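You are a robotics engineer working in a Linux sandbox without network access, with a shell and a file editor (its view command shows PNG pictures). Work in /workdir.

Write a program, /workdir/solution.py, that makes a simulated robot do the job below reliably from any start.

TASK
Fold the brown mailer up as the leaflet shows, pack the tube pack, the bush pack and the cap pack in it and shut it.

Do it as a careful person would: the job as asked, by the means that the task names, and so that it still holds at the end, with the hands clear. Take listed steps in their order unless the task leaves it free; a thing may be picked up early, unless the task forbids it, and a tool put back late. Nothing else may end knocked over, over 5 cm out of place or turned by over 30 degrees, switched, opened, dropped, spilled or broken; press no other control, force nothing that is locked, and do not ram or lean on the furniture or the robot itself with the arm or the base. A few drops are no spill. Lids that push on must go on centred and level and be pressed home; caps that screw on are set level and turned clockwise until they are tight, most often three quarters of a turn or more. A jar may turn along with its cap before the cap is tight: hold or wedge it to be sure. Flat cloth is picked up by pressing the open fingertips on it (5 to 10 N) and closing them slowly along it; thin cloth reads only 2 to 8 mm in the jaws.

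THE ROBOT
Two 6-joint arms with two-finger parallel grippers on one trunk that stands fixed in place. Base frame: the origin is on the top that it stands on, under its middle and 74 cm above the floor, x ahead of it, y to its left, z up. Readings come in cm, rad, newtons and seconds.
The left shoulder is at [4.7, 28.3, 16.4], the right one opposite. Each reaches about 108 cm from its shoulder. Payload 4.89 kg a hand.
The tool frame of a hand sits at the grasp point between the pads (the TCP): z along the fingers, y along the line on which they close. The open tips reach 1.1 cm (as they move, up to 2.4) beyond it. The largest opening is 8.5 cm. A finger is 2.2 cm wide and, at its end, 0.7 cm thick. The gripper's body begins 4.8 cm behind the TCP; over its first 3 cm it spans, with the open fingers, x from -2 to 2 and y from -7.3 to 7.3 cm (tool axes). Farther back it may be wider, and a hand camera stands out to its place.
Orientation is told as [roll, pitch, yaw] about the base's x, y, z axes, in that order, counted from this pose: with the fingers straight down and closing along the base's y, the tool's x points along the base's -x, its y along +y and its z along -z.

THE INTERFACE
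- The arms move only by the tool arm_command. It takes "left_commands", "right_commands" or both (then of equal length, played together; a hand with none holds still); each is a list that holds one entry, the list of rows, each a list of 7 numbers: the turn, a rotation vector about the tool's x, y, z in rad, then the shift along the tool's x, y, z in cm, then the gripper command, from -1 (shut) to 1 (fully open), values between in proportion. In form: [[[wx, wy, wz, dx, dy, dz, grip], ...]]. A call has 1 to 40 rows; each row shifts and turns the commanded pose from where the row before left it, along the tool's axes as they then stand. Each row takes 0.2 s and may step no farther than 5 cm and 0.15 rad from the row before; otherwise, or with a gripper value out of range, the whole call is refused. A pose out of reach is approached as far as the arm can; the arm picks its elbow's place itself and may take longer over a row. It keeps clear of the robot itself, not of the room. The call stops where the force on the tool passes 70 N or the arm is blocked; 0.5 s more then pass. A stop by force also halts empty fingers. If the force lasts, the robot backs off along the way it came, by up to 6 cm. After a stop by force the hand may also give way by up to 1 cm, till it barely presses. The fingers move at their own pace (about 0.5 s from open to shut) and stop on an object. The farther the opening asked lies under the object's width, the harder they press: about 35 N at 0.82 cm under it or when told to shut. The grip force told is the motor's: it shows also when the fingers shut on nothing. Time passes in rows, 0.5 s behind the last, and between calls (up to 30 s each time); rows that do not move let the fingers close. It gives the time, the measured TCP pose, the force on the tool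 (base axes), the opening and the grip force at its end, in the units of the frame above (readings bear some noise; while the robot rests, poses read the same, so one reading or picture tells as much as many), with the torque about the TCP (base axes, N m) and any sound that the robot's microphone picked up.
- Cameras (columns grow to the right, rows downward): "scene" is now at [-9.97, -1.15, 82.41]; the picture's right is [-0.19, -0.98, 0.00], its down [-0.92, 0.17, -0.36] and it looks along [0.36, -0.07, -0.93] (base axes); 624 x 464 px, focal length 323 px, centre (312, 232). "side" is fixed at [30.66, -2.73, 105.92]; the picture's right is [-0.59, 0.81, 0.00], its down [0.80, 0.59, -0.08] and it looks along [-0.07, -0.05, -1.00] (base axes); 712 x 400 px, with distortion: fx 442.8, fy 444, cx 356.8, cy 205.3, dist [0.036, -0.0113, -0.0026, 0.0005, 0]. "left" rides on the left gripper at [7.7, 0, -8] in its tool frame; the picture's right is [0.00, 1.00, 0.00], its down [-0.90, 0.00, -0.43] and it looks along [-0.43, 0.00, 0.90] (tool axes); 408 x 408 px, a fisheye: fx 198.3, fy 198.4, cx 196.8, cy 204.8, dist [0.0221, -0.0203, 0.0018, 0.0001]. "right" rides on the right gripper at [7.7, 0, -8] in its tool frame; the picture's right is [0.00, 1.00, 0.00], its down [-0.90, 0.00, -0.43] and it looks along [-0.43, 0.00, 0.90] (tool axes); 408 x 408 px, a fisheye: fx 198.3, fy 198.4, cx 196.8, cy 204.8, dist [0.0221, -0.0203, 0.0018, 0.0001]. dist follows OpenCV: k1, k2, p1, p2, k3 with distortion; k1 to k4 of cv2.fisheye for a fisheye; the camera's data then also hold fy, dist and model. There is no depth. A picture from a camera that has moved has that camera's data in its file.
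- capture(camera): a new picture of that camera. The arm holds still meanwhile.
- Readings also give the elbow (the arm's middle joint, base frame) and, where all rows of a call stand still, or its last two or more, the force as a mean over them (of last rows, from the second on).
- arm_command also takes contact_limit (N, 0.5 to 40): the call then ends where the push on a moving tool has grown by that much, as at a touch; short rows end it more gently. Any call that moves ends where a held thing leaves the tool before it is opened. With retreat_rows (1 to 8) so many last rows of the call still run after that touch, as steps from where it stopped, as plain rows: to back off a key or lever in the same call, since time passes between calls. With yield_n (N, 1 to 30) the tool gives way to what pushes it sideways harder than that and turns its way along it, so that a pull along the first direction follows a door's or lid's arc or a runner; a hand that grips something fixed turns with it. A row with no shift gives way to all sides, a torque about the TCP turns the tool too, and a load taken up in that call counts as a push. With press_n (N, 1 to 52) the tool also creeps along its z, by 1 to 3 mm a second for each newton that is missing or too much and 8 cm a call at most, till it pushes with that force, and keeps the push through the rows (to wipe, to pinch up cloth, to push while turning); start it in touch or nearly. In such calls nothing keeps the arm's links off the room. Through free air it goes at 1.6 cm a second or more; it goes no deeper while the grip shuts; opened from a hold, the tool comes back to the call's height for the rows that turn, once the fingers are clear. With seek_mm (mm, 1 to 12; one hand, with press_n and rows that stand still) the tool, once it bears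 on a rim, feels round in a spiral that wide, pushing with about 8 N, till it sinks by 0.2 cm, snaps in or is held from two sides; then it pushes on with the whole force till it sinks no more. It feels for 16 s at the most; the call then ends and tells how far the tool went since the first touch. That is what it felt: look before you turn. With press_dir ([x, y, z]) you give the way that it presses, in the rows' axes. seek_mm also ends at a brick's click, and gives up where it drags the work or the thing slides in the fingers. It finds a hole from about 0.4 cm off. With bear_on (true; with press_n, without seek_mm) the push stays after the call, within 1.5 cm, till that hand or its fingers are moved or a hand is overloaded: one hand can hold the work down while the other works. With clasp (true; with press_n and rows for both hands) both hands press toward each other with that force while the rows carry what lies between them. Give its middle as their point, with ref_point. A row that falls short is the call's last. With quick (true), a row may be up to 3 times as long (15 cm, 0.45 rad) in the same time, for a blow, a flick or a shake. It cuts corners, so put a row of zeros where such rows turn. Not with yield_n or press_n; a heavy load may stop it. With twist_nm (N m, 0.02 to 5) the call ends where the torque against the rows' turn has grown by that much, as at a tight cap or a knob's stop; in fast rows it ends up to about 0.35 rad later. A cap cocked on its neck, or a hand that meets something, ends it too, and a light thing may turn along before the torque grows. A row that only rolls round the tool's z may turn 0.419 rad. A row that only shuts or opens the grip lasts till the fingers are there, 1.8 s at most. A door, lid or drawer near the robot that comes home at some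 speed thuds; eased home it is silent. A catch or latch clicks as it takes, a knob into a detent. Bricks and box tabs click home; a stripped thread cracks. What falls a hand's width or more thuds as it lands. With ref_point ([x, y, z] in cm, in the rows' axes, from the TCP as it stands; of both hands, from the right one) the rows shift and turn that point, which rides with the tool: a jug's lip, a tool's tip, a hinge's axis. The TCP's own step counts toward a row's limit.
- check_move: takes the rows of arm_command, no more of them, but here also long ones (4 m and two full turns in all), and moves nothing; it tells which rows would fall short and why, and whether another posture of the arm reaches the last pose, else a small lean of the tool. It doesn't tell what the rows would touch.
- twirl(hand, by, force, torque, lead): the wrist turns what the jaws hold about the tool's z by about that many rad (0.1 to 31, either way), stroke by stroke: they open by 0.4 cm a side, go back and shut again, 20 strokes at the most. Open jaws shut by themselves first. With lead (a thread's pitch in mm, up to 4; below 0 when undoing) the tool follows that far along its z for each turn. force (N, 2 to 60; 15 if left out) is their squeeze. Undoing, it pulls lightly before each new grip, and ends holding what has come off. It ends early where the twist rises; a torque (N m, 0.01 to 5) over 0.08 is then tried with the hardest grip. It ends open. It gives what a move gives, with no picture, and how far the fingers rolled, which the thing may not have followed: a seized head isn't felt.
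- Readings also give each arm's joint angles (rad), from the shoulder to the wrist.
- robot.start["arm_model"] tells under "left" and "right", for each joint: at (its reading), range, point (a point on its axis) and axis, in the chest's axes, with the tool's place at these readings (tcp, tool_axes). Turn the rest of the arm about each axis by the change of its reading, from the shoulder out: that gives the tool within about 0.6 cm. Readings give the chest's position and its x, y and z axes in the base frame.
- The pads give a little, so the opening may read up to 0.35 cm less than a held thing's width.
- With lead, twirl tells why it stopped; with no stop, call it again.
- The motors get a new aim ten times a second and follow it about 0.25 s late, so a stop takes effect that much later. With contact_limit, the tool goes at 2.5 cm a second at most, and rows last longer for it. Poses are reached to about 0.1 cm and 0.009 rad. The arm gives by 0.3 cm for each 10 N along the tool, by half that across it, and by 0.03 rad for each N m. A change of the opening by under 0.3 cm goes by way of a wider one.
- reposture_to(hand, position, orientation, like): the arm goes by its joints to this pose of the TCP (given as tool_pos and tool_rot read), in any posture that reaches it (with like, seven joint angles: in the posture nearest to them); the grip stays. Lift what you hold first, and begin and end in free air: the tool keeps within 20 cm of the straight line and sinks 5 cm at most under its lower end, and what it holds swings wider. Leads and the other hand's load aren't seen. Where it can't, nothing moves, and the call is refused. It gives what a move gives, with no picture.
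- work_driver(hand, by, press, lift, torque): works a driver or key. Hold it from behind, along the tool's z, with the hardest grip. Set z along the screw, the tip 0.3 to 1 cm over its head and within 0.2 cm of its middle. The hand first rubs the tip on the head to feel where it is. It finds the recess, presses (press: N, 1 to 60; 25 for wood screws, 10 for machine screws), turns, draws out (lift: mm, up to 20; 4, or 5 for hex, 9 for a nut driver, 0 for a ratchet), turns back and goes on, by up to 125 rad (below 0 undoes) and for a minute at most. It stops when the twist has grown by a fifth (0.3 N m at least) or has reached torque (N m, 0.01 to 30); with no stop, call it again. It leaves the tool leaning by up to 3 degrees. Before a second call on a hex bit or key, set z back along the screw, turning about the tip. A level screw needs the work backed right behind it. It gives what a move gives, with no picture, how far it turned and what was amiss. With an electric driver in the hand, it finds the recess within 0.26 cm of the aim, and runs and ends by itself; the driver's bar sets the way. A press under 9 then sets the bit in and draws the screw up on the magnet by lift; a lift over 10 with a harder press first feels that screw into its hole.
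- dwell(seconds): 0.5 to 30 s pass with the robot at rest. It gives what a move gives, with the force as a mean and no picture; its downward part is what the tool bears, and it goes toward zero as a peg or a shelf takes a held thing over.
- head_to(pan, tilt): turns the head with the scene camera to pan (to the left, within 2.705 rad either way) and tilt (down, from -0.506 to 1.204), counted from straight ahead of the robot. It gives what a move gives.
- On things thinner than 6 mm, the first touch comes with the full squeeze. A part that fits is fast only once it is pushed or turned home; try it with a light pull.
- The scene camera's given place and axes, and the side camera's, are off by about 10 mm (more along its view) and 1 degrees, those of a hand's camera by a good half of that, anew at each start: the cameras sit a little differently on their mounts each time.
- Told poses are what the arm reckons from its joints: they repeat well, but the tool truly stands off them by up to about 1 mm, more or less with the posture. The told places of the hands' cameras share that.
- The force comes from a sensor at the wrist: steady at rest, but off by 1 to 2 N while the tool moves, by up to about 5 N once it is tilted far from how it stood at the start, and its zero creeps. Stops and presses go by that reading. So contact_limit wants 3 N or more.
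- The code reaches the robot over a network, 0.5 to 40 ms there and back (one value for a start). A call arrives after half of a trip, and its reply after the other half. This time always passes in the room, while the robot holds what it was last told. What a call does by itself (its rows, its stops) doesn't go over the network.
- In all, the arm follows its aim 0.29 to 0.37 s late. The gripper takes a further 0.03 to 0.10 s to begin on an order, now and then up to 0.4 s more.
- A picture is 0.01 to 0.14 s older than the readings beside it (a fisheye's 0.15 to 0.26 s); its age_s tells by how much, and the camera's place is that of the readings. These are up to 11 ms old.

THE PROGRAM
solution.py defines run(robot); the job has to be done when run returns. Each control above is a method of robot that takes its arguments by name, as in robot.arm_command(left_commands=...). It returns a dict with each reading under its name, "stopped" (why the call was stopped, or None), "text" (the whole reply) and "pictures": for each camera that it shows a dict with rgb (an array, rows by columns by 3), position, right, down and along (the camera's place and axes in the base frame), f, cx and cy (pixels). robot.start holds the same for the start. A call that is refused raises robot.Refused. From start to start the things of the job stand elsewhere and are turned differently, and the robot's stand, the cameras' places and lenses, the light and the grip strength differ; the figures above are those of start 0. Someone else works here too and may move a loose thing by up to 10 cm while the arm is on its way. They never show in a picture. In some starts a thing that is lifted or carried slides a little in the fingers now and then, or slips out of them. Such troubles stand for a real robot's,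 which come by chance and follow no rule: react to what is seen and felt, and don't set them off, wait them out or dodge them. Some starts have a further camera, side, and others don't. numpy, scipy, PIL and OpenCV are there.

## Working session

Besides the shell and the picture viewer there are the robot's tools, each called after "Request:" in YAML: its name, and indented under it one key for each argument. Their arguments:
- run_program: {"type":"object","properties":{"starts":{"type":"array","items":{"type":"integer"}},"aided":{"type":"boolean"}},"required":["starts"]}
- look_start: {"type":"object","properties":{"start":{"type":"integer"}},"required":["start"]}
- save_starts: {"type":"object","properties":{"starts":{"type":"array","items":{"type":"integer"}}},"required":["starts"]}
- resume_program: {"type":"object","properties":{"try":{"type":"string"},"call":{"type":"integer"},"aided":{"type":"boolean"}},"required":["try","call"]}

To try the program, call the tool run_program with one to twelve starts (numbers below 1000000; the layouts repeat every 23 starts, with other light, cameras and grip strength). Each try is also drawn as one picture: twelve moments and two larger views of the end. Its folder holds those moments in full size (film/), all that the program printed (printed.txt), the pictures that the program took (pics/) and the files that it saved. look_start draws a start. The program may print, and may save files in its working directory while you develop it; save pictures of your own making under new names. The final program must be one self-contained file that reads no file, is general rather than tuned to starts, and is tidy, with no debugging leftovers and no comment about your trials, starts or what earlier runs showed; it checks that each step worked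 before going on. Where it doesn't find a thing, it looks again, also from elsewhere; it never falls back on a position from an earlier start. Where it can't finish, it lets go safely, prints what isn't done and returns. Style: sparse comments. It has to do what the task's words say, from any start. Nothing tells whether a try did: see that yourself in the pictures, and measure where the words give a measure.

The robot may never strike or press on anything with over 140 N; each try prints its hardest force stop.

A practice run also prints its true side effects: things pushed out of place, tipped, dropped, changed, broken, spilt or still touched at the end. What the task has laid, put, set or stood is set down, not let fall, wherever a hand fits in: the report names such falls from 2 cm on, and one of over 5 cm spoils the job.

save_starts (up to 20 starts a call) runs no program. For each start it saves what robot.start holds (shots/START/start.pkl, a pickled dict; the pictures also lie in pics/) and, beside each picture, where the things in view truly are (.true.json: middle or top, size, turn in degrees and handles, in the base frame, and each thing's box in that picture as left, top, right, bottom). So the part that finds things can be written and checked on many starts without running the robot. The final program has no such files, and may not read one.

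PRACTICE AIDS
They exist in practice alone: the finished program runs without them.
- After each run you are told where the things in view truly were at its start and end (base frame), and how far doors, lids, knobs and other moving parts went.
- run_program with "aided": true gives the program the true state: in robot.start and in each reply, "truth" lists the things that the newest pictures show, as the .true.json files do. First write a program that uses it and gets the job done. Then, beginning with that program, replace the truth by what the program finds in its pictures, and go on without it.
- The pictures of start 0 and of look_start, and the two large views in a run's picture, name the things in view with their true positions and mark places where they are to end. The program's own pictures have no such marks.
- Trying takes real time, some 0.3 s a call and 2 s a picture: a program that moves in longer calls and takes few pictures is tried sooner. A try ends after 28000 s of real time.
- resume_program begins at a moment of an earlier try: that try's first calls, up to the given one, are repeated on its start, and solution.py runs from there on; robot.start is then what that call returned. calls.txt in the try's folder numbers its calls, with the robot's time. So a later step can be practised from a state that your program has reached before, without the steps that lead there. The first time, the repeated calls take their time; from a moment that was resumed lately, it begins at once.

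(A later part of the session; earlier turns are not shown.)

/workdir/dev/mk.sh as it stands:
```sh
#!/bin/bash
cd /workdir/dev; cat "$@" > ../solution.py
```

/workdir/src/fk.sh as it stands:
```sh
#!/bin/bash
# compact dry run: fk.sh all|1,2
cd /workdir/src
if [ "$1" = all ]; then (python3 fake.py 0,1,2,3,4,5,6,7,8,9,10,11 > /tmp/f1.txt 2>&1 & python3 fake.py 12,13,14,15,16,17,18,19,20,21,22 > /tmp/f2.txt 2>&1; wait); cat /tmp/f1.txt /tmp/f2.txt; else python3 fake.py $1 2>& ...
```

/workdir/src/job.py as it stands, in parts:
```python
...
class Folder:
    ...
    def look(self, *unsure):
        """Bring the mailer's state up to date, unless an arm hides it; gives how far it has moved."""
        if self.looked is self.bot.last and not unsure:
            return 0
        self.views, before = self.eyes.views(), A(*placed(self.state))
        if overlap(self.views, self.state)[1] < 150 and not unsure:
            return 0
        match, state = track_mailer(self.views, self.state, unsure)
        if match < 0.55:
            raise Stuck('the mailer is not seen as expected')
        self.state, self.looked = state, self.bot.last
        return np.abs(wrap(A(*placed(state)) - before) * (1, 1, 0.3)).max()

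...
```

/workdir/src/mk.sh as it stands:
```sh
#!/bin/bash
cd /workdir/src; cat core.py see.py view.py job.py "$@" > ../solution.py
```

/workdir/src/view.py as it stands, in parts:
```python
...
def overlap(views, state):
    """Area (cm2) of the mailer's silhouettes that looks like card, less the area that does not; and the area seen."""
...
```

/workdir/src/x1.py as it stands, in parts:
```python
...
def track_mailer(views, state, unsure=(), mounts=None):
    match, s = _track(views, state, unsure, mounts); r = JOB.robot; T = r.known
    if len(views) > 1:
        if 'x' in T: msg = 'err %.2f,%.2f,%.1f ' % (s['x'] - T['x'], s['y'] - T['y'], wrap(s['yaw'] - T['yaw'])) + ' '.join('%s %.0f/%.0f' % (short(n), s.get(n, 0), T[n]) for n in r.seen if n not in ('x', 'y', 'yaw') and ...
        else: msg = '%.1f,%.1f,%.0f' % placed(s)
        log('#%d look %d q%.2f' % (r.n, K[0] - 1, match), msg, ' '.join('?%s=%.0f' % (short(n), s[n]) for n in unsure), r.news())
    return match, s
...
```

```bash
cd /workdir/src; python3 - <<'EOF'
s=open('job.py').read()
s=s.replace("""        if overlap(self.views, self.state)[1] < 150 and not unsure:
            return 0
        match, state = track_mailer(self.views, self.state, unsure)
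""","""        match, state = track_mailer(self.views, self.state, unsure)
        if not unsure and overlap(self.views, self.state)[1] < (400 if match < 0.7 else 150):
            return 0
""")
open('job.py','w').write(s)
EOF
F='^#[0-9]+ [a-z_]+\+[0-9]+( [lr]( op[0-9.]+)?)+ *$'; echo '### 240'; awk '/== pack the cap pack try 0/,/== fold the tuck/' ../runs/059_start240/log.txt | grep -v -E "$F" | cut -c1-130; echo '### 241'; awk '/== move the cap pack aside try 0/,/== raise the front/' ../runs/059_start241/log.txt | grep -v -E "$F" | cut -c1-130;  awk '/== pack the tube pack try 0/,/== pack the bush/' ../runs/059_start241/log.txt | grep -v -E "$F" | cut -c1-130; echo '### 238'; awk '/== pack the tube pack try 0/,/== pack the tube pack try 1/' ../runs/059_start238/log.txt | grep -v -E "$F" | cut -c1-150; cat ../runs/059_start24[01]/printed.txt | head
```

```text
### 240
== pack the cap pack try 0 #274 t=491
   plan cap -0,29,14 left c0 t45 a0 goal[31.8, 42.0, 270.0] r4 [0, 0] gate[-7.0, 27.0] 5.5s
#281 look 31 q0.87 err -0.05,-0.12,-0.5   
   find cap 31 0.1,29.0,9 err -0.05,-0.15,0.0 z0.9
   STUCK the cap pack is not in the jaws
#290 look 32 q0.86 err -0.00,-0.03,-0.6   
== pack the cap pack try 1 #290 t=525
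#296 look 33 q0.90 err 0.01,-0.16,-0.5   
   find tube 33 25.5,-0.2,90 err 0.06,-0.11,0.0 z1.2
   find bush 33 30.4,4.4,92 err 0.06,-0.26,0.5 z1.2
   find cap 33 None None
   find cap 34 -7.2,34.4,174 err -0.00,-0.25,0.0 z0.9
   plan cap -7,34,174 right c0 t-15 a0 goal[30.6, -4.4, 89.5] r4 [0, 4] gate[-10.0, 35.0] 2.2s
#310 look 35 q0.84 err 0.05,-0.02,-0.2   
   find cap 35 -7.3,34.6,174 err -0.10,-0.05,0.0 z0.9
   STOP stopped in row 15 (right hand): the force on the tool changed by as much as was asked; the
#318 lower+4 r op4.12 @29.6,0.1,90   
#319 release+2 r @29.9,0.0,89   
#325 look 36 q0.85 err 0.07,0.03,0.4   
   find tube 36 26.1,-0.1,88 err 0.27,0.08,-0.5 z1.2
   find bush 36 31.0,4.5,90 err 0.17,-0.07,0.0 z1.2
   find cap 36 30.8,-4.3,88 err 0.12,0.08,-0.5 z1.2
== fold the tuck flap try 0 #325 t=587
### 241
== move the cap pack aside try 0 #11 t=10
   plan cap 29,30,44 right c0 t0 a0 goal[31.8, -34.5, -90.0] r0 [0, 1] gate[33.0, 24.0] 0.1s
#18 look 2 q0.91 err 0.03,0.04,0.5   
   find cap 2 29.5,30.3,42 err 0.05,-0.10,-1.0 z0.9
   STUCK the cap pack is not in the jaws
#28 look 3 q0.91 err -0.03,0.08,0.4   
== move the cap pack aside try 1 #28 t=46
   find cap 4 35.0,33.7,44 err -0.15,0.05,-0.5 z0.9
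   plan cap 35,34,44 left c90 t0 a0 goal[31.8, -34.5, 90.0] r0 [0, 1] gate[35.0, 34.0] 0.3s
#42 look 5 q0.90 err -0.05,0.08,0.4   
   find cap 5 34.9,33.7,45 err -0.25,0.10,1.0 z0.9
   STOP stopped in row 6 (left hand): the force on the tool changed by as much as was asked; the c
#56 look 6 q0.79 err -0.04,-0.01,0.3   
   find cap 6 31.8,-34.4,90 err -0.25,0.05,0.0 z0.9
#61 look 7 q0.92 err -0.02,0.08,0.4   
== raise the front wall try 0 #61 t=89
== pack the tube pack try 0 #251 t=439
#252 withdraw+3 l T+=87   
   plan tube 19,-41,74 right c180 t45 a4 goal[25.0, -37.5, 90.0] r0 [0, 0] gate[22.0, -31.0] 1.3s
#259 look 30 q0.90 err -0.03,0.04,-0.5   
   find tube 30 19.2,-41.3,74 err -0.20,-0.05,0.5 z0.9
   MARGIN carry+29 right 5 6 0.3 [ 25.  -32.    5.3]
   STUCK the tube pack is not in the jaws
   MARGIN withdraw+3 right 0 6 0.3 [ 25.  -32.    5.3]
#271 look 31 q0.92 err -0.03,0.07,-0.4   
== pack the tube pack try 1 #271 t=468
#273 inspect+3 l e-0.2,0.0,-0.2   
#277 look 32 q0.93 err -0.07,0.05,-0.1   
   find tube 32 None None
   find tube 33 22.3,-38.8,81 err -0.15,-0.05,-1.0 z0.9
   plan tube 22,-39,81 right c180 t30 a4 goal[25.0, -34.5, 90.0] r0 [0, 0] gate[24.0, -30.0] 1.1s
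#291 look 34 q0.89 err -0.03,0.03,-0.4   
   find tube 34 22.3,-38.8,81 err -0.20,0.00,-1.0 z0.9
   STOP stopped in row 6 (right hand): the force on the tool changed by as much as was asked; the 
#304 look 35 q0.90 err -0.01,0.04,-0.3   
   find tube 35 24.8,-34.4,92 err -0.20,0.05,0.5 z0.9
#309 look 36 q0.92 err -0.03,0.05,-0.3   
== pack the tube pack try 2 #309 t=513
   plan tube 25,-34,92 left c0 t-15 a-4 goal[29.9, 0.1, 269.7] r0 [0, 1] gate[33.0, -24.0] 1.4s
#316 look 37 q0.88 err -0.06,-0.03,-0.3   
   find tube 37 24.8,-34.2,90 err -0.15,0.25,-1.0 z0.9
   STOP stopped in row 15 (left hand): the force on the tool changed by as much as was asked; the 
#327 inspect+3 l TU=1   
#331 look 38 q0.91 err -0.05,0.12,-0.1   
   find tube 38 29.6,0.4,88 err -0.15,0.02,-0.5 z1.2
== push the tube pack to the back try 0 #331 t=556
#340 look 39 q0.91 err -0.06,0.10,0.0   
   find tube 39 25.6,0.4,90 err 0.04,0.10,0.0 z1.2
== pack the bush pack try 0 #340 t=571
### 238
== pack the tube pack try 0 #224 t=398
#225 withdraw+3 l T+=89   
   plan tube 23,-44,90 right c180 t-30 a-4 goal[31.8, -30.0, 90.0] r0 [2, 0] gate[23.0, -53.0] 1.0s
#226 park+6 l r e-0.1,-0.2,-0.3   
   CHECK right hand would fall short: row 10, 11 (row 10: the arm would meet the robot's body; short by 7.5 cm and 0.0 rad; another posture of the arm
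   plan tube 23,-44,90 left c0 t-30 a0 goal[31.8, -33.0, 90.0] r0 [0, 1] gate[38.0, -38.0] 1.1s
   CHECK left hand would fall short: row 11 (row 11: the arm would meet the robot's body; short by 1.5 cm and 0.0 rad; another posture of the arm reac
   plan tube 23,-44,90 left c180 t30 a0 goal[31.8, -33.0, 90.0] r0 [0, 1] gate[38.0, -38.0] 0.9s
   CHECK left hand would fall short: row 11 (row 11: the arm would meet the robot's body; short by 1.5 cm and 0.0 rad; another posture of the arm reac
   plan tube 23,-44,90 right c180 t45 a4 goal[31.8, -30.0, 90.0] r0 [0, 0] gate[23.0, -32.0] 1.1s
#238 look 27 q0.91 err -0.04,0.12,-0.1   
   find tube 27 22.8,-44.0,92 err -0.00,0.20,0.5 z0.9
   MARGIN carry+21 right 4 5 0.0 [ 22.6 -36.7   4.4]
   MARGIN carry+22 right 5 6 -0.7 [ 22.7 -38.5   2.7]
#240 carry+22 r e-0.1,0.4,0.6   
   MARGIN carry+26 right 0 6 -0.1 [ 22.6 -38.1   3.2]
   MARGIN carry+29 right 0 2 -0.1 [ 22.6 -38.1   3.2]
#242 carry+29 r F1,-1,-3 op3.40   
   MARGIN carry+29 right 2 9 0.0 [ 24.  -36.5   5.3]
   STOP stopped in row 6 (right hand): the force on the tool changed by as much as was asked; the 
#251 look 28 q0.91 err -0.04,0.11,-0.2   
   find tube 28 31.8,-30.7,92 err -0.05,-0.05,1.5 z0.9
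#256 look 29 q0.90 err 0.06,0.12,0.2   
== pack the tube pack try 1 #256 t=444
```

```bash
cd /workdir/src; ./mk.sh dev.py x1.py; ./fk.sh 15,20
```

```text
 | 15: lift+7 left -0.3; t=507 | 20: t=595 | 
```

Request:
run_program:
  starts: [245,247,249,250,251,252,460,461,463,465,467,476]
  aided: true

```text
start 245: the program ran to its end; ended at 672 s after 386 calls; force stops 0; side effects: none; picture: runs/060_start245/film.png
truly, at the start (base frame, cm): brown mailer middle [28.3, -13.7, 0.2], turned 80.0 degrees; tube pack middle [26.8, -53.5, 0.9], turned -148.0 degrees; brown mailer inside top [27.9, -13.6, 0.3], turned 80.0 degrees; bush pack middle [14.6, 21.4, 0.9], turned -62.0 degrees; cap pack middle [30.8, 17.7, 0.9], turned 155.0 degrees; brown mailer left front ear middle [35.1, -27.6, 0.2], turned to -0.0 degrees (shut 90.0, open 0.0); brown mailer right front ear middle [39.3, -2.7, 0.2], turned to -0.0 degrees (shut 90.0, open 0.0); brown mailer left inner wall middle [24.8, -34.1, 0.2], turned to 0.0 degrees (shut 90.0, open 0.0); brown mailer left wall top middle [25.4, -30.6, 0.2], turned to 0.0 degrees (shut 90.0, open 0.0); brown mailer right inner wall middle [31.7, 6.7, 0.2], turned to 0.0 degrees (shut 90.0, open 0.0); brown mailer left outer wall middle [26.0, -27.1, 0.2], turned to -0.0 degrees (shut 90.0, open 0.0); brown mailer right wall top middle [31.1, 3.3, 0.2], turned to 0.0 degrees (shut 90.0, open 0.0); brown mailer right outer wall middle [30.5, -0.3, 0.2], turned to -0.0 degrees (shut 90.0, open 0.0); brown mailer front wall middle [37.3, -15.2, 0.2], turned to 0.0 degrees (shut 90.0, open 0.0)
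truly, at the end (base frame, cm): brown mailer middle [17.5, 0.0, 0.2], turned 90.0 degrees; tube pack middle [13.5, -0.1, 1.2], turned 90.0 degrees; brown mailer inside top [17.1, 0.0, 0.3], turned 90.0 degrees; bush pack middle [18.5, 4.3, 1.2], turned -89.0 degrees; cap pack middle [18.6, -4.3, 1.2], turned 90.0 degrees; brown mailer left wall top middle [17.6, -10.0, 6.7], turned to 88.0 degrees (shut 90.0, open 0.0); brown mailer right wall top middle [17.5, 10.0, 6.7], turned to 83.1 degrees (shut 90.0, open 0.0); brown mailer right front ear middle [21.1, 10.1, 3.5], turned to 89.5 degrees (shut 90.0, open 0.0); brown mailer left front ear middle [21.2, -10.0, 3.5], turned to 89.5 degrees (shut 90.0, open 0.0); brown mailer left outer wall middle [17.6, -10.3, 3.4], turned to 89.6 degrees (shut 90.0, open 0.0); brown mailer right outer wall middle [17.5, 10.4, 3.4], turned to 89.6 degrees (shut 90.0, open 0.0); brown mailer left lid wing middle [17.4, -9.2, 4.2], turned to 89.0 degrees (shut 90.0, open 0.0); brown mailer right lid wing middle [17.3, 9.3, 4.2], turned to 89.0 degrees (shut 90.0, open 0.0); brown mailer left inner wall middle [17.6, -9.6, 3.5], turned to 91.5 degrees (shut 90.0, open 0.0); brown mailer right inner wall middle [17.5, 9.7, 3.5], turned to 96.2 degrees (shut 90.0, open 0.0); brown mailer left back ear middle [14.3, -10.0, 3.3], turned to 89.5 degrees (shut 90.0, open 0.0)
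truly, parts that move: brown mailer left front ear turns from 90 (shut) to 0 (open) degrees: -0 at the start, -23.1 to 151.3 on the way, 89.5 at the end; brown mailer right front ear turns from 90 (shut) to 0 (open) degrees: -0 at the start, -23.1 to 149.2 on the way, 89.5 at the end; brown mailer left inner wall turns from 90 (shut) to 0 (open) degrees: 0 at the start, 0 to 141.9 on the way, 91.5 at the end; brown mailer left wall top turns from 90 (shut) to 0 (open) degrees: 0 at the start, -0.4 to 90.5 on the way, 88 at the end; brown mailer right inner wall turns from 90 (shut) to 0 (open) degrees: 0 at the start, 0 to 142.8 on the way, 96.2 at the end; brown mailer left outer wall turns from 90 (shut) to 0 (open) degrees: -0 at the start, -0 to 90.4 on the way, 89.6 at the end; brown mailer right wall top turns from 90 (shut) to 0 (open) degrees: 0 at the start, -0.2 to 90.4 on the way, 83.1 at the end; brown mailer right outer wall turns from 90 (shut) to 0 (open) degrees: -0 at the start, -1.9 to 90.6 on the way, 89.6 at the end

start 247: the program ran to its end; ended at 876 s after 484 calls; force stops 0; side effects: none; picture: runs/060_start247/film.png
truly, at the start (base frame, cm): brown mailer middle [25.8, -3.8, 0.2], turned 67.0 degrees; tube pack middle [29.8, -36.4, 0.9], turned 143.0 degrees; brown mailer inside top [25.4, -3.6, 0.3], turned 67.0 degrees; bush pack middle [35.4, 41.0, 0.9], turned 173.0 degrees; cap pack middle [17.9, 31.2, 0.9], turned -173.0 degrees; brown mailer front wall middle [34.2, -7.3, 0.2], turned to 0.0 degrees (shut 90.0, open 0.0); brown mailer right inner wall middle [33.8, 15.4, 0.2], turned to 0.0 degrees (shut 90.0, open 0.0)
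truly, at the end (base frame, cm): brown mailer middle [18.2, -0.1, 0.2], turned 86.0 degrees; tube pack middle [14.2, 0.0, 1.2], turned 86.0 degrees; brown mailer inside top [17.8, -0.1, 0.3], turned 86.0 degrees; bush pack middle [19.3, 4.5, 1.2], turned -93.0 degrees; cap pack middle [19.1, -4.3, 1.2], turned -94.0 degrees; brown mailer right wall top middle [18.9, 9.9, 6.7], turned to 84.6 degrees (shut 90.0, open 0.0); brown mailer left wall top middle [17.4, -10.1, 6.7], turned to 86.4 degrees (shut 90.0, open 0.0); brown mailer right lid wing middle [19.3, 9.1, 5.8], turned to 88.7 degrees (shut 90.0, open 0.0); brown mailer right front ear middle [22.1, 9.6, 3.3], turned to 89.5 degrees (shut 90.0, open 0.0); brown mailer left front ear middle [20.7, -10.4, 3.3], turned to 89.5 degrees (shut 90.0, open 0.0); brown mailer left lid wing middle [17.9, -9.4, 5.8], turned to 88.7 degrees (shut 90.0, open 0.0); brown mailer right outer wall middle [18.9, 10.2, 3.4], turned to 89.6 degrees (shut 90.0, open 0.0); brown mailer right inner wall middle [18.9, 9.5, 3.5], turned to 94.7 degrees (shut 90.0, open 0.0); brown mailer left outer wall middle [17.4, -10.5, 3.4], turned to 89.6 degrees (shut 90.0, open 0.0); brown mailer tuck flap middle [25.5, -0.7, 7.5], turned to 58.8 degrees (shut 90.0, open 0.0); brown mailer left inner wall middle [17.4, -9.7, 3.5], turned to 92.9 degrees (shut 90.0, open 0.0)
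truly, parts that move: brown mailer front wall turns from 90 (shut) to 0 (open) degrees: 0 at the start, -17.6 to 147 on the way, 90.3 at the end; brown mailer right inner wall turns from 90 (shut) to 0 (open) degrees: 0 at the start, 0 to 142.7 on the way, 94.7 at the end; brown mailer left front ear turns from 90 (shut) to 0 (open) degrees: -0 at the start, -24.8 to 148.7 on the way, 89.5 at the end; brown mailer right wall top turns from 90 (shut) to 0 (open) degrees: 0 at the start, -0.2 to 91.3 on the way, 84.6 at the end; brown mailer right outer wall turns from 90 (shut) to 0 (open) degrees: -0 at the start, -0.1 to 90.4 on the way, 89.6 at the end; brown mailer right back ear turns from 90 (shut) to 0 (open) degrees: 0 at the start, 0 to 129 on the way, 89.5 at the end; brown mailer left outer wall turns from 90 (shut) to 0 (open) degrees: -0 at the start, -1.9 to 90.4 on the way, 89.6 at the end; brown mailer left wall top turns from 90 (shut) to 0 (open) degrees: 0 at the start, -0.4 to 91.6 on the way, 86.4 at the end

start 249: the program ran to its end; ended at 632 s after 356 calls; force stops 0; side effects: none; picture: runs/060_start249/film.png
truly, at the start (base frame, cm): brown mailer middle [20.8, -0.7, 0.2], turned 92.0 degrees; tube pack middle [23.5, -35.9, 0.9], turned 177.0 degrees; brown mailer inside top [20.4, -0.7, 0.3], turned 92.0 degrees; bush pack middle [31.1, 32.9, 0.9], turned 94.0 degrees; cap pack middle [8.5, 29.1, 0.9], turned 14.0 degrees; brown mailer left front ear middle [30.2, -13.1, 0.2], turned to -0.0 degrees (shut 90.0, open 0.0); brown mailer front wall middle [29.9, -0.4, 0.2], turned to 0.0 degrees (shut 90.0, open 0.0); brown mailer right front ear middle [29.4, 12.2, 0.2], turned to -0.0 degrees (shut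 90.0, open 0.0)
truly, at the end (base frame, cm): brown mailer middle [17.5, -0.1, 0.2], turned 90.0 degrees; tube pack middle [13.5, -0.3, 1.2], turned 90.0 degrees; brown mailer inside top [17.1, -0.1, 0.3], turned 90.0 degrees; bush pack middle [18.2, 4.1, 1.2], turned -88.0 degrees; cap pack middle [18.7, -4.4, 1.2], turned -90.0 degrees; brown mailer left wall top middle [17.6, -10.2, 6.7], turned to 89.1 degrees (shut 90.0, open 0.0); brown mailer right wall top middle [17.5, 9.9, 6.7], turned to 86.2 degrees (shut 90.0, open 0.0); brown mailer left front ear middle [21.2, -10.1, 3.5], turned to 89.5 degrees (shut 90.0, open 0.0); brown mailer right front ear middle [21.1, 9.9, 3.5], turned to 89.5 degrees (shut 90.0, open 0.0); brown mailer left outer wall middle [17.6, -10.5, 3.4], turned to 89.5 degrees (shut 90.0, open 0.0); brown mailer right outer wall middle [17.5, 10.2, 3.4], turned to 89.6 degrees (shut 90.0, open 0.0); brown mailer left lid wing middle [17.3, -9.4, 4.2], turned to 89.0 degrees (shut 90.0, open 0.0); brown mailer left inner wall middle [17.6, -9.8, 3.5], turned to 90.3 degrees (shut 90.0, open 0.0); brown mailer right lid wing middle [17.1, 9.1, 4.1], turned to 89.0 degrees (shut 90.0, open 0.0); brown mailer right inner wall middle [17.5, 9.5, 3.5], turned to 93.2 degrees (shut 90.0, open 0.0); brown mailer left back ear middle [14.2, -10.2, 3.4], turned to 89.5 degrees (shut 90.0, open 0.0)
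truly, parts that move: brown mailer left front ear turns from 90 (shut) to 0 (open) degrees: -0 at the start, -26.9 to 151.3 on the way, 89.5 at the end; brown mailer front wall turns from 90 (shut) to 0 (open) degrees: 0 at the start, -17.9 to 147.8 on the way, 84.3 at the end; brown mailer right front ear turns from 90 (shut) to 0 (open) degrees: -0 at the start, -26.9 to 149.5 on the way, 89.5 at the end; brown mailer left wall top turns from 90 (shut) to 0 (open) degrees: 0 at the start, -0.4 to 91.9 on the way, 89.1 at the end; brown mailer left outer wall turns from 90 (shut) to 0 (open) degrees: -0 at the start, -0 to 90.4 on the way, 89.5 at the end; brown mailer left inner wall turns from 90 (shut) to 0 (open) degrees: 0 at the start, 0 to 142.2 on the way, 90.3 at the end; brown mailer right wall top turns from 90 (shut) to 0 (open) degrees: 0 at the start, -0.1 to 93.8 on the way, 86.2 at the end; brown mailer right inner wall turns from 90 (shut) to 0 (open) degrees: 0 at the start, 0 to 143.1 on the way, 93.2 at the end

start 250: the program ran to its end; ended at 747 s after 418 calls; force stops 0; side effects: none; picture: runs/060_start250/film.png
truly, at the start (base frame, cm): brown mailer middle [14.5, 8.3, 0.2], turned -81.0 degrees; tube pack middle [27.1, 36.3, 0.9], turned 84.0 degrees; brown mailer inside top [14.9, 8.4, 0.3], turned -81.0 degrees; bush pack middle [29.8, -13.9, 0.9], turned 74.0 degrees; cap pack middle [14.6, -28.3, 0.9], turned 18.0 degrees; leaflet middle [57.0, 14.0, 13.3], turned -94.0 degrees; brown mailer right lid wing middle [34.4, -0.1, 0.2], turned to 0.0 degrees (shut 90.0, open 0.0); brown mailer tuck flap middle [41.0, 12.7, 0.2], turned to -0.0 degrees (shut 90.0, open 0.0); brown mailer left lid wing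 middle [30.6, 22.8, 0.2], turned to 0.0 degrees (shut 90.0, open 0.0); supply carton middle [63.5, -41.0, 5.0], turned -94.0 degrees; brown mailer right back ear middle [25.5, -2.6, 0.2], turned to 0.0 degrees (shut 90.0, open 0.0); brown mailer lid middle [32.4, 11.3, 0.2], turned to -0.0 degrees (shut 90.0, open 0.0); brown mailer left back ear middle [21.4, 22.3, 0.2], turned to 0.0 degrees (shut 90.0, open 0.0); brown mailer back wall middle [23.6, 9.8, 0.2], turned to -0.0 degrees (shut 90.0, open 0.0); brown mailer right inner wall middle [17.9, -12.1, 0.2], turned to 0.0 degrees (shut 90.0, open 0.0)
truly, at the end (base frame, cm): brown mailer middle [17.2, -0.1, 0.2], turned 89.0 degrees; tube pack middle [13.2, -0.1, 1.2], turned -91.0 degrees; brown mailer inside top [16.8, -0.1, 0.3], turned 89.0 degrees; bush pack middle [18.2, 4.7, 1.2], turned 91.0 degrees; cap pack middle [18.4, -4.5, 1.2], turned 87.0 degrees; leaflet middle [57.0, 14.0, 13.3], turned -94.0 degrees; brown mailer right wall top middle [17.3, 9.9, 6.7], turned to 82.3 degrees (shut 90.0, open 0.0); brown mailer left wall top middle [17.1, -10.1, 6.7], turned to 86.3 degrees (shut 90.0, open 0.0); supply carton middle [63.5, -41.0, 5.0], turned -94.0 degrees; brown mailer right front ear middle [20.9, 9.9, 3.5], turned to 89.5 degrees (shut 90.0, open 0.0); brown mailer left front ear middle [20.7, -10.1, 3.5], turned to 89.5 degrees (shut 90.0, open 0.0); brown mailer right outer wall middle [17.3, 10.3, 3.4], turned to 89.6 degrees (shut 90.0, open 0.0); brown mailer left outer wall middle [17.1, -10.4, 3.4], turned to 89.6 degrees (shut 90.0, open 0.0); brown mailer right lid wing middle [17.0, 9.2, 4.1], turned to 89.0 degrees (shut 90.0, open 0.0); brown mailer right inner wall middle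 [17.3, 9.6, 3.5], turned to 97.1 degrees (shut 90.0, open 0.0); brown mailer left lid wing middle [16.8, -9.3, 4.1], turned to 89.0 degrees (shut 90.0, open 0.0)
truly, parts that move: brown mailer right lid wing turns from 90 (shut) to 0 (open) degrees: 0 at the start, 0 to 96.2 on the way, 89 at the end; brown mailer tuck flap turns from 90 (shut) to 0 (open) degrees: -0 at the start, -0 to 110.3 on the way, 86.4 at the end; brown mailer left lid wing turns from 90 (shut) to 0 (open) degrees: 0 at the start, 0 to 98.4 on the way, 89 at the end; brown mailer right back ear turns from 90 (shut) to 0 (open) degrees: 0 at the start, 0 to 129.2 on the way, 89.5 at the end; brown mailer lid turns from 90 (shut) to 0 (open) degrees: -0 at the start, -0.4 to 92.6 on the way, 92.6 at the end; brown mailer left back ear turns from 90 (shut) to 0 (open) degrees: 0 at the start, -0.2 to 129.3 on the way, 89.5 at the end; brown mailer back wall turns from 90 (shut) to 0 (open) degrees: -0 at the start, -0.1 to 137 on the way, 88.4 at the end; brown mailer right inner wall turns from 90 (shut) to 0 (open) degrees: 0 at the start, 0 to 144.7 on the way, 97.1 at the end

start 251: the program ran to its end; ended at 630 s after 355 calls; force stops 0; side effects: none; picture: runs/060_start251/film.png
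truly, at the start (base frame, cm): brown mailer middle [27.4, -4.3, 0.2], turned 116.0 degrees; tube pack middle [25.0, -44.5, 0.9], turned 5.0 degrees; brown mailer inside top [27.1, -4.5, 0.3], turned 116.0 degrees; bush pack middle [4.4, 23.5, 0.9], turned 28.0 degrees; cap pack middle [18.5, 29.6, 0.9], turned 84.0 degrees; brown mailer right front ear middle [29.9, 11.0, 0.2], turned to -0.0 degrees (shut 90.0, open 0.0); brown mailer front wall middle [35.6, -0.2, 0.2], turned to 0.0 degrees (shut 90.0, open 0.0); brown mailer left inner wall middle [36.6, -22.9, 0.2], turned to 0.0 degrees (shut 90.0, open 0.0); brown mailer left wall top middle [35.0, -19.7, 0.2], turned to 0.0 degrees (shut 90.0, open 0.0); brown mailer left front ear middle [41.1, -11.6, 0.2], turned to -0.0 degrees (shut 90.0, open 0.0); brown mailer right outer wall middle [21.4, 7.9, 0.2], turned to -0.0 degrees (shut 90.0, open 0.0); brown mailer right wall top middle [19.8, 11.1, 0.2], turned to 0.0 degrees (shut 90.0, open 0.0); brown mailer left outer wall middle [33.4, -16.5, 0.2], turned to -0.0 degrees (shut 90.0, open 0.0); brown mailer right inner wall middle [18.3, 14.3, 0.2], turned to 0.0 degrees (shut 90.0, open 0.0)
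truly, at the end (base frame, cm): brown mailer middle [17.6, 0.0, 0.2], turned 90.0 degrees; tube pack middle [13.5, 0.0, 1.2], turned -90.0 degrees; brown mailer inside top [17.2, 0.0, 0.3], turned 90.0 degrees; bush pack middle [18.5, 4.4, 1.2], turned -88.0 degrees; cap pack middle [18.9, -4.7, 1.2], turned 89.0 degrees; brown mailer left wall top middle [17.6, -10.0, 6.7], turned to 88.2 degrees (shut 90.0, open 0.0); brown mailer right wall top middle [17.6, 10.0, 6.7], turned to 85.1 degrees (shut 90.0, open 0.0); brown mailer left front ear middle [21.2, -10.0, 3.5], turned to 89.5 degrees (shut 90.0, open 0.0); brown mailer right front ear middle [21.2, 10.0, 3.5], turned to 89.5 degrees (shut 90.0, open 0.0); brown mailer left outer wall middle [17.6, -10.4, 3.4], turned to 89.5 degrees (shut 90.0, open 0.0); brown mailer right outer wall middle [17.6, 10.3, 3.4], turned to 89.6 degrees (shut 90.0, open 0.0); brown mailer left inner wall middle [17.6, -9.6, 3.5], turned to 91.2 degrees (shut 90.0, open 0.0); brown mailer left lid wing middle [17.0, -9.2, 4.1], turned to 89.0 degrees (shut 90.0, open 0.0); brown mailer right inner wall middle [17.6, 9.6, 3.5], turned to 94.3 degrees (shut 90.0, open 0.0); brown mailer right lid wing middle [17.1, 9.2, 4.1], turned to 89.0 degrees (shut 90.0, open 0.0); brown mailer left back ear middle [14.1, -10.0, 3.4], turned to 89.5 degrees (shut 90.0, open 0.0)
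truly, parts that move: brown mailer right front ear turns from 90 (shut) to 0 (open) degrees: -0 at the start, -22.8 to 148.3 on the way, 89.5 at the end; brown mailer front wall turns from 90 (shut) to 0 (open) degrees: 0 at the start, -18.3 to 146.4 on the way, 84.2 at the end; brown mailer left inner wall turns from 90 (shut) to 0 (open) degrees: 0 at the start, 0 to 144.3 on the way, 91.2 at the end; brown mailer left wall top turns from 90 (shut) to 0 (open) degrees: 0 at the start, -0.3 to 90.8 on the way, 88.2 at the end; brown mailer left front ear turns from 90 (shut) to 0 (open) degrees: -0 at the start, -22.8 to 148.9 on the way, 89.5 at the end; brown mailer right outer wall turns from 90 (shut) to 0 (open) degrees: -0 at the start, -2.1 to 90.7 on the way, 89.6 at the end; brown mailer right wall top turns from 90 (shut) to 0 (open) degrees: 0 at the start, -0.1 to 91.9 on the way, 85.1 at the end; brown mailer left outer wall turns from 90 (shut) to 0 (open) degrees: -0 at the start, -0 to 90.4 on the way, 89.5 at the end

start 252: the program ran to its end; ended at 651 s after 384 calls; force stops 0; side effects: none; picture: runs/060_start252/film.png
truly, at the start (base frame, cm): brown mailer middle [24.3, 2.3, 0.2], turned 98.0 degrees; tube pack middle [22.5, -30.3, 0.9], turned 122.0 degrees; brown mailer inside top [23.9, 2.2, 0.3], turned 98.0 degrees; bush pack middle [19.7, 36.3, 0.9], turned 66.0 degrees; cap pack middle [32.7, 33.8, 0.9], turned -84.0 degrees; brown mailer left front ear middle [35.0, -8.9, 0.2], turned to -0.0 degrees (shut 90.0, open 0.0); brown mailer front wall middle [33.3, 3.6, 0.2], turned to 0.0 degrees (shut 90.0, open 0.0); brown mailer left outer wall middle [26.2, -11.2, 0.2], turned to -0.0 degrees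 (shut 90.0, open 0.0); brown mailer left wall top middle [26.7, -14.7, 0.2], turned to 0.0 degrees (shut 90.0, open 0.0); brown mailer right front ear middle [31.4, 16.1, 0.2], turned to -0.0 degrees (shut 90.0, open 0.0); brown mailer left inner wall middle [27.2, -18.2, 0.2], turned to 0.0 degrees (shut 90.0, open 0.0)
truly, at the end (base frame, cm): brown mailer middle [17.7, -0.1, 0.2], turned 90.0 degrees; tube pack middle [13.8, -0.1, 1.2], turned -90.0 degrees; brown mailer inside top [17.3, -0.1, 0.3], turned 90.0 degrees; bush pack middle [18.6, 4.6, 1.2], turned 92.0 degrees; cap pack middle [19.0, -4.4, 1.2], turned -91.0 degrees; brown mailer left wall top middle [17.7, -10.1, 6.7], turned to 88.1 degrees (shut 90.0, open 0.0); brown mailer right wall top middle [17.8, 9.9, 6.7], turned to 84.8 degrees (shut 90.0, open 0.0); brown mailer left front ear middle [21.3, -10.1, 3.5], turned to 89.5 degrees (shut 90.0, open 0.0); brown mailer right front ear middle [21.4, 9.9, 3.5], turned to 89.5 degrees (shut 90.0, open 0.0); brown mailer left outer wall middle [17.7, -10.5, 3.4], turned to 89.5 degrees (shut 90.0, open 0.0); brown mailer right outer wall middle [17.8, 10.2, 3.4], turned to 89.6 degrees (shut 90.0, open 0.0); brown mailer left lid wing middle [17.3, -9.4, 4.2], turned to 89.0 degrees (shut 90.0, open 0.0); brown mailer left inner wall middle [17.7, -9.8, 3.5], turned to 91.3 degrees (shut 90.0, open 0.0); brown mailer right lid wing middle [17.3, 9.1, 4.2], turned to 89.0 degrees (shut 90.0, open 0.0); brown mailer right inner wall middle [17.8, 9.5, 3.5], turned to 94.6 degrees (shut 90.0, open 0.0); brown mailer left back ear middle [14.3, -10.1, 3.4], turned to 89.5 degrees (shut 90.0, open 0.0)
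truly, parts that move: brown mailer left front ear turns from 90 (shut) to 0 (open) degrees: -0 at the start, -25.7 to 149.8 on the way, 89.5 at the end; brown mailer front wall turns from 90 (shut) to 0 (open) degrees: 0 at the start, -17.6 to 147.4 on the way, 84.1 at the end; brown mailer left outer wall turns from 90 (shut) to 0 (open) degrees: -0 at the start, -0 to 90.6 on the way, 89.5 at the end; brown mailer left wall top turns from 90 (shut) to 0 (open) degrees: 0 at the start, -0.3 to 90.9 on the way, 88.1 at the end; brown mailer right front ear turns from 90 (shut) to 0 (open) degrees: -0 at the start, -25.7 to 149.8 on the way, 89.5 at the end; brown mailer left inner wall turns from 90 (shut) to 0 (open) degrees: 0 at the start, 0 to 144.2 on the way, 91.3 at the end; brown mailer right outer wall turns from 90 (shut) to 0 (open) degrees: -0 at the start, -2.1 to 90.5 on the way, 89.6 at the end; brown mailer right wall top turns from 90 (shut) to 0 (open) degrees: 0 at the start, -0.1 to 90.4 on the way, 84.8 at the end

start 460: the program ran to its end; ended at 377 s after 212 calls; force stops 0; side effects: none; picture: runs/060_start460/film.png
truly, at the start (base frame, cm): brown mailer middle [27.7, -2.8, 0.2], turned 96.0 degrees; tube pack middle [18.3, -35.0, 0.9], turned 138.0 degrees; brown mailer inside top [27.3, -2.9, 0.3], turned 96.0 degrees; bush pack middle [11.9, 20.2, 0.9], turned 90.0 degrees; cap pack middle [3.0, 26.4, 0.9], turned 66.0 degrees; brown mailer left front ear middle [37.9, -14.5, 0.2], turned to -0.0 degrees (shut 90.0, open 0.0); brown mailer left inner wall middle [29.8, -23.4, 0.2], turned to 0.0 degrees (shut 90.0, open 0.0); brown mailer left wall top middle [29.4, -19.9, 0.2], turned to 0.0 degrees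 (shut 90.0, open 0.0); brown mailer left outer wall middle [29.1, -16.4, 0.2], turned to -0.0 degrees (shut 90.0, open 0.0); brown mailer right front ear middle [35.5, 10.6, 0.2], turned to -0.0 degrees (shut 90.0, open 0.0); brown mailer front wall middle [36.8, -1.9, 0.2], turned to 0.0 degrees (shut 90.0, open 0.0); brown mailer right inner wall middle [25.7, 17.8, 0.2], turned to 0.0 degrees (shut 90.0, open 0.0); brown mailer right wall top middle [26.1, 14.3, 0.2], turned to 0.0 degrees (shut 90.0, open 0.0); brown mailer right outer wall middle [26.4, 10.7, 0.2], turned to -0.0 degrees (shut 90.0, open 0.0); brown mailer left back ear middle [20.0, -16.3, 0.2], turned to 0.0 degrees (shut 90.0, open 0.0)
truly, at the end (base frame, cm): brown mailer middle [29.7, -0.2, 0.2], turned 90.0 degrees; tube pack middle [18.3, -35.0, 0.9], turned 138.0 degrees; brown mailer inside top [29.3, -0.2, 0.3], turned 90.0 degrees; bush pack middle [11.9, 20.2, 0.9], turned 90.0 degrees; cap pack middle [3.0, 26.4, 0.9], turned 66.0 degrees; brown mailer left lid wing middle [22.8, -11.8, 12.4], turned to 0.6 degrees (shut 90.0, open 0.0); brown mailer left wall top middle [29.7, -10.2, 6.7], turned to 89.2 degrees (shut 90.0, open 0.0); brown mailer left back ear middle [26.1, -10.2, 3.5], turned to 89.5 degrees (shut 90.0, open 0.0); brown mailer left outer wall middle [29.7, -10.5, 3.4], turned to 89.5 degrees (shut 90.0, open 0.0); brown mailer left inner wall middle [29.7, -9.8, 3.5], turned to 90.2 degrees (shut 90.0, open 0.0); brown mailer left front ear middle [33.3, -10.2, 3.5], turned to 89.5 degrees (shut 90.0, open 0.0); brown mailer tuck flap middle [22.3, -0.2, 21.0], turned to 2.2 degrees (shut 90.0, open 0.0); brown mailer lid middle [22.8, -0.2, 12.4], turned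 to 1.8 degrees (shut 90.0, open 0.0); brown mailer back wall middle [23.5, -0.2, 3.4], turned to 84.4 degrees (shut 90.0, open 0.0); brown mailer front wall middle [35.9, -0.2, 3.4], turned to 84.8 degrees (shut 90.0, open 0.0)
truly, parts that move: brown mailer left front ear turns from 90 (shut) to 0 (open) degrees: -0 at the start, -24.9 to 144.9 on the way, 89.5 at the end; brown mailer left inner wall turns from 90 (shut) to 0 (open) degrees: 0 at the start, 0 to 144.1 on the way, 90.2 at the end; brown mailer left wall top turns from 90 (shut) to 0 (open) degrees: 0 at the start, -0.4 to 90.3 on the way, 89.2 at the end; brown mailer left outer wall turns from 90 (shut) to 0 (open) degrees: -0 at the start, -0 to 90.5 on the way, 89.5 at the end; brown mailer right front ear turns from 90 (shut) to 0 (open) degrees: -0 at the start, -24.9 to 150.3 on the way, 89.5 at the end; brown mailer front wall turns from 90 (shut) to 0 (open) degrees: 0 at the start, -16.3 to 147.1 on the way, 84.8 at the end; brown mailer right inner wall turns from 90 (shut) to 0 (open) degrees: 0 at the start, 0 to 142 on the way, 93.6 at the end; brown mailer right wall top turns from 90 (shut) to 0 (open) degrees: 0 at the start, -0.2 to 90 on the way, 85.8 at the end

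start 461: the program ran to its end; ended at 657 s after 386 calls; force stops 0; side effects: none; picture: runs/060_start461/film.png
truly, at the start (base frame, cm): brown mailer middle [30.1, 3.5, 0.2], turned 100.0 degrees; tube pack middle [22.3, -37.5, 0.9], turned 138.0 degrees; brown mailer inside top [29.7, 3.4, 0.3], turned 100.0 degrees; bush pack middle [24.1, 33.8, 0.9], turned 41.0 degrees; cap pack middle [6.8, 28.3, 0.9], turned 148.0 degrees; brown mailer left front ear middle [41.1, -7.4, 0.2], turned to -0.0 degrees (shut 90.0, open 0.0); brown mailer front wall middle [39.1, 5.0, 0.2], turned to -0.0 degrees (shut 90.0, open 0.0); brown mailer left outer wall middle [32.4, -9.9, 0.2], turned to -0.0 degrees (shut 90.0, open 0.0); brown mailer left wall top middle [33.0, -13.4, 0.2], turned to 0.0 degrees (shut 90.0, open 0.0); brown mailer left inner wall middle [33.6, -16.9, 0.2], turned to 0.0 degrees (shut 90.0, open 0.0); brown mailer right front ear middle [36.8, 17.5, 0.2], turned to -0.0 degrees (shut 90.0, open 0.0); brown mailer right inner wall middle [26.6, 23.9, 0.2], turned to 0.0 degrees (shut 90.0, open 0.0); brown mailer left back ear middle [23.3, -10.5, 0.2], turned to 0.0 degrees (shut 90.0, open 0.0); brown mailer right wall top middle [27.2, 20.4, 0.2], turned to 0.0 degrees (shut 90.0, open 0.0); brown mailer right outer wall middle [27.8, 16.9, 0.2], turned to -0.0 degrees (shut 90.0, open 0.0); brown mailer back wall middle [21.0, 2.0, 0.2], turned to -0.0 degrees (shut 90.0, open 0.0)
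truly, at the end (base frame, cm): brown mailer middle [17.3, -0.1, 0.2], turned 90.0 degrees; tube pack middle [13.3, 0.0, 1.2], turned 90.0 degrees; brown mailer inside top [16.9, -0.1, 0.3], turned 90.0 degrees; bush pack middle [18.3, 4.4, 1.2], turned 91.0 degrees; brown mailer left wall top middle [17.4, -10.1, 6.7], turned to 87.7 degrees (shut 90.0, open 0.0); brown mailer right wall top middle [17.3, 9.9, 6.7], turned to 83.8 degrees (shut 90.0, open 0.0); brown mailer left front ear middle [21.0, -10.1, 3.5], turned to 89.5 degrees (shut 90.0, open 0.0); brown mailer right front ear middle [20.9, 9.9, 3.5], turned to 89.5 degrees (shut 90.0, open 0.0); brown mailer left outer wall middle [17.4, -10.4, 3.4], turned to 89.5 degrees (shut 90.0, open 0.0); brown mailer right outer wall middle [17.3, 10.3, 3.4], turned to 89.6 degrees (shut 90.0, open 0.0); brown mailer left lid wing middle [17.0, -9.3, 4.2], turned to 89.0 degrees (shut 90.0, open 0.0); brown mailer left inner wall middle [17.4, -9.7, 3.5], turned to 91.7 degrees (shut 90.0, open 0.0); brown mailer right inner wall middle [17.3, 9.6, 3.5], turned to 95.6 degrees (shut 90.0, open 0.0); brown mailer right lid wing middle [16.9, 9.2, 4.2], turned to 89.0 degrees (shut 90.0, open 0.0); brown mailer left back ear middle [14.0, -10.1, 3.4], turned to 89.5 degrees (shut 90.0, open 0.0); brown mailer right back ear middle [13.9, 9.9, 3.4], turned to 89.5 degrees (shut 90.0, open 0.0)
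truly, parts that move: brown mailer left front ear turns from 90 (shut) to 0 (open) degrees: -0 at the start, -24.4 to 152 on the way, 89.5 at the end; brown mailer front wall turns from 90 (shut) to 0 (open) degrees: -0 at the start, -17.8 to 146.9 on the way, 84.1 at the end; brown mailer left outer wall turns from 90 (shut) to 0 (open) degrees: -0 at the start, -0 to 90.7 on the way, 89.5 at the end; brown mailer left wall top turns from 90 (shut) to 0 (open) degrees: 0 at the start, -0.3 to 90.9 on the way, 87.7 at the end; brown mailer left inner wall turns from 90 (shut) to 0 (open) degrees: 0 at the start, 0 to 143.8 on the way, 91.7 at the end; brown mailer right front ear turns from 90 (shut) to 0 (open) degrees: -0 at the start, -24.4 to 147.5 on the way, 89.5 at the end; brown mailer right inner wall turns from 90 (shut) to 0 (open) degrees: 0 at the start, 0 to 142.7 on the way, 95.6 at the end; brown mailer left back ear turns from 90 (shut) to 0 (open) degrees: 0 at the start, 0 to 132.6 on the way, 89.5 at the end

start 463: the program ran to its end; ended at 647 s after 357 calls; force stops 0; side effects: none; picture: runs/060_start463/film.png
truly, at the start (base frame, cm): brown mailer middle [23.0, -5.2, 0.2], turned 72.0 degrees; tube pack middle [27.6, -39.1, 0.9], turned 12.0 degrees; brown mailer inside top [22.7, -5.1, 0.3], turned 72.0 degrees; bush pack middle [6.7, 19.9, 0.9], turned 172.0 degrees; cap pack middle [23.2, 27.8, 0.9], turned 78.0 degrees; brown mailer right front ear middle [35.6, 4.0, 0.2], turned to -0.0 degrees (shut 90.0, open 0.0); brown mailer right inner wall middle [29.5, 14.5, 0.2], turned to 0.0 degrees (shut 90.0, open 0.0)
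truly, at the end (base frame, cm): brown mailer middle [17.7, 0.0, 0.2], turned 90.0 degrees; tube pack middle [13.7, -0.3, 1.2], turned -89.0 degrees; brown mailer inside top [17.3, 0.0, 0.3], turned 90.0 degrees; bush pack middle [18.7, 4.1, 1.2], turned 92.0 degrees; cap pack middle [19.0, -4.2, 1.2], turned 91.0 degrees; brown mailer left wall top middle [17.7, -10.0, 6.7], turned to 88.5 degrees (shut 90.0, open 0.0); brown mailer right wall top middle [17.7, 10.0, 6.7], turned to 85.8 degrees (shut 90.0, open 0.0); brown mailer left front ear middle [21.3, -10.0, 3.5], turned to 89.5 degrees (shut 90.0, open 0.0); brown mailer right front ear middle [21.3, 10.0, 3.5], turned to 89.5 degrees (shut 90.0, open 0.0); brown mailer left outer wall middle [17.7, -10.3, 3.4], turned to 89.5 degrees (shut 90.0, open 0.0); brown mailer right outer wall middle [17.7, 10.4, 3.4], turned to 89.5 degrees (shut 90.0, open 0.0); brown mailer left lid wing middle [17.3, -9.2, 4.2], turned to 89.0 degrees (shut 90.0, open 0.0); brown mailer right lid wing middle [17.3, 9.3, 4.2], turned to 89.0 degrees (shut 90.0, open 0.0); brown mailer left inner wall middle [17.7, -9.6, 3.5], turned to 90.9 degrees (shut 90.0, open 0.0); brown mailer right inner wall middle [17.7, 9.7, 3.5], turned to 93.6 degrees (shut 90.0, open 0.0); brown mailer left back ear middle [14.3, -10.0, 3.4], turned to 89.5 degrees (shut 90.0, open 0.0)
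truly, parts that move: brown mailer right front ear turns from 90 (shut) to 0 (open) degrees: -0 at the start, -23.4 to 149.9 on the way, 89.5 at the end; brown mailer right inner wall turns from 90 (shut) to 0 (open) degrees: 0 at the start, 0 to 142.4 on the way, 93.6 at the end; brown mailer left front ear turns from 90 (shut) to 0 (open) degrees: -0 at the start, -23.4 to 147.9 on the way, 89.5 at the end; brown mailer right wall top turns from 90 (shut) to 0 (open) degrees: 0 at the start, -0.1 to 92.4 on the way, 85.8 at the end; brown mailer front wall turns from 90 (shut) to 0 (open) degrees: 0 at the start, -18 to 146.6 on the way, 84.2 at the end; brown mailer right outer wall turns from 90 (shut) to 0 (open) degrees: -0 at the start, -2 to 90.5 on the way, 89.5 at the end; brown mailer left outer wall turns from 90 (shut) to 0 (open) degrees: -0 at the start, -0.1 to 90.4 on the way, 89.5 at the end; brown mailer left wall top turns from 90 (shut) to 0 (open) degrees: 0 at the start, -0.3 to 91.1 on the way, 88.5 at the end

start 465: the program ran to its end; ended at 762 s after 465 calls; force stops 0; side effects: none; picture: runs/060_start465/film.png
truly, at the start (base frame, cm): brown mailer middle [20.0, 15.0, 0.2], turned 97.0 degrees; tube pack middle [22.0, -27.3, 0.9], turned 20.0 degrees; brown mailer inside top [19.6, 14.9, 0.3], turned 97.0 degrees; bush pack middle [24.9, 40.5, 0.9], turned 151.0 degrees; cap pack middle [33.9, 32.2, 0.9], turned -157.0 degrees; brown mailer left front ear middle [30.4, 3.5, 0.2], turned to -0.0 degrees (shut 90.0, open 0.0); brown mailer front wall middle [29.1, 16.0, 0.2], turned to 0.0 degrees (shut 90.0, open 0.0); brown mailer left outer wall middle [21.6, 1.5, 0.2], turned to -0.0 degrees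 (shut 90.0, open 0.0); brown mailer left wall top middle [22.0, -2.1, 0.2], turned to 0.0 degrees (shut 90.0, open 0.0); brown mailer left inner wall middle [22.4, -5.6, 0.2], turned to 0.0 degrees (shut 90.0, open 0.0); brown mailer left back ear middle [12.5, 1.4, 0.2], turned to 0.0 degrees (shut 90.0, open 0.0); brown mailer right front ear middle [27.5, 28.6, 0.2], turned to -0.0 degrees (shut 90.0, open 0.0); brown mailer back wall middle [10.9, 13.9, 0.2], turned to -0.0 degrees (shut 90.0, open 0.0)
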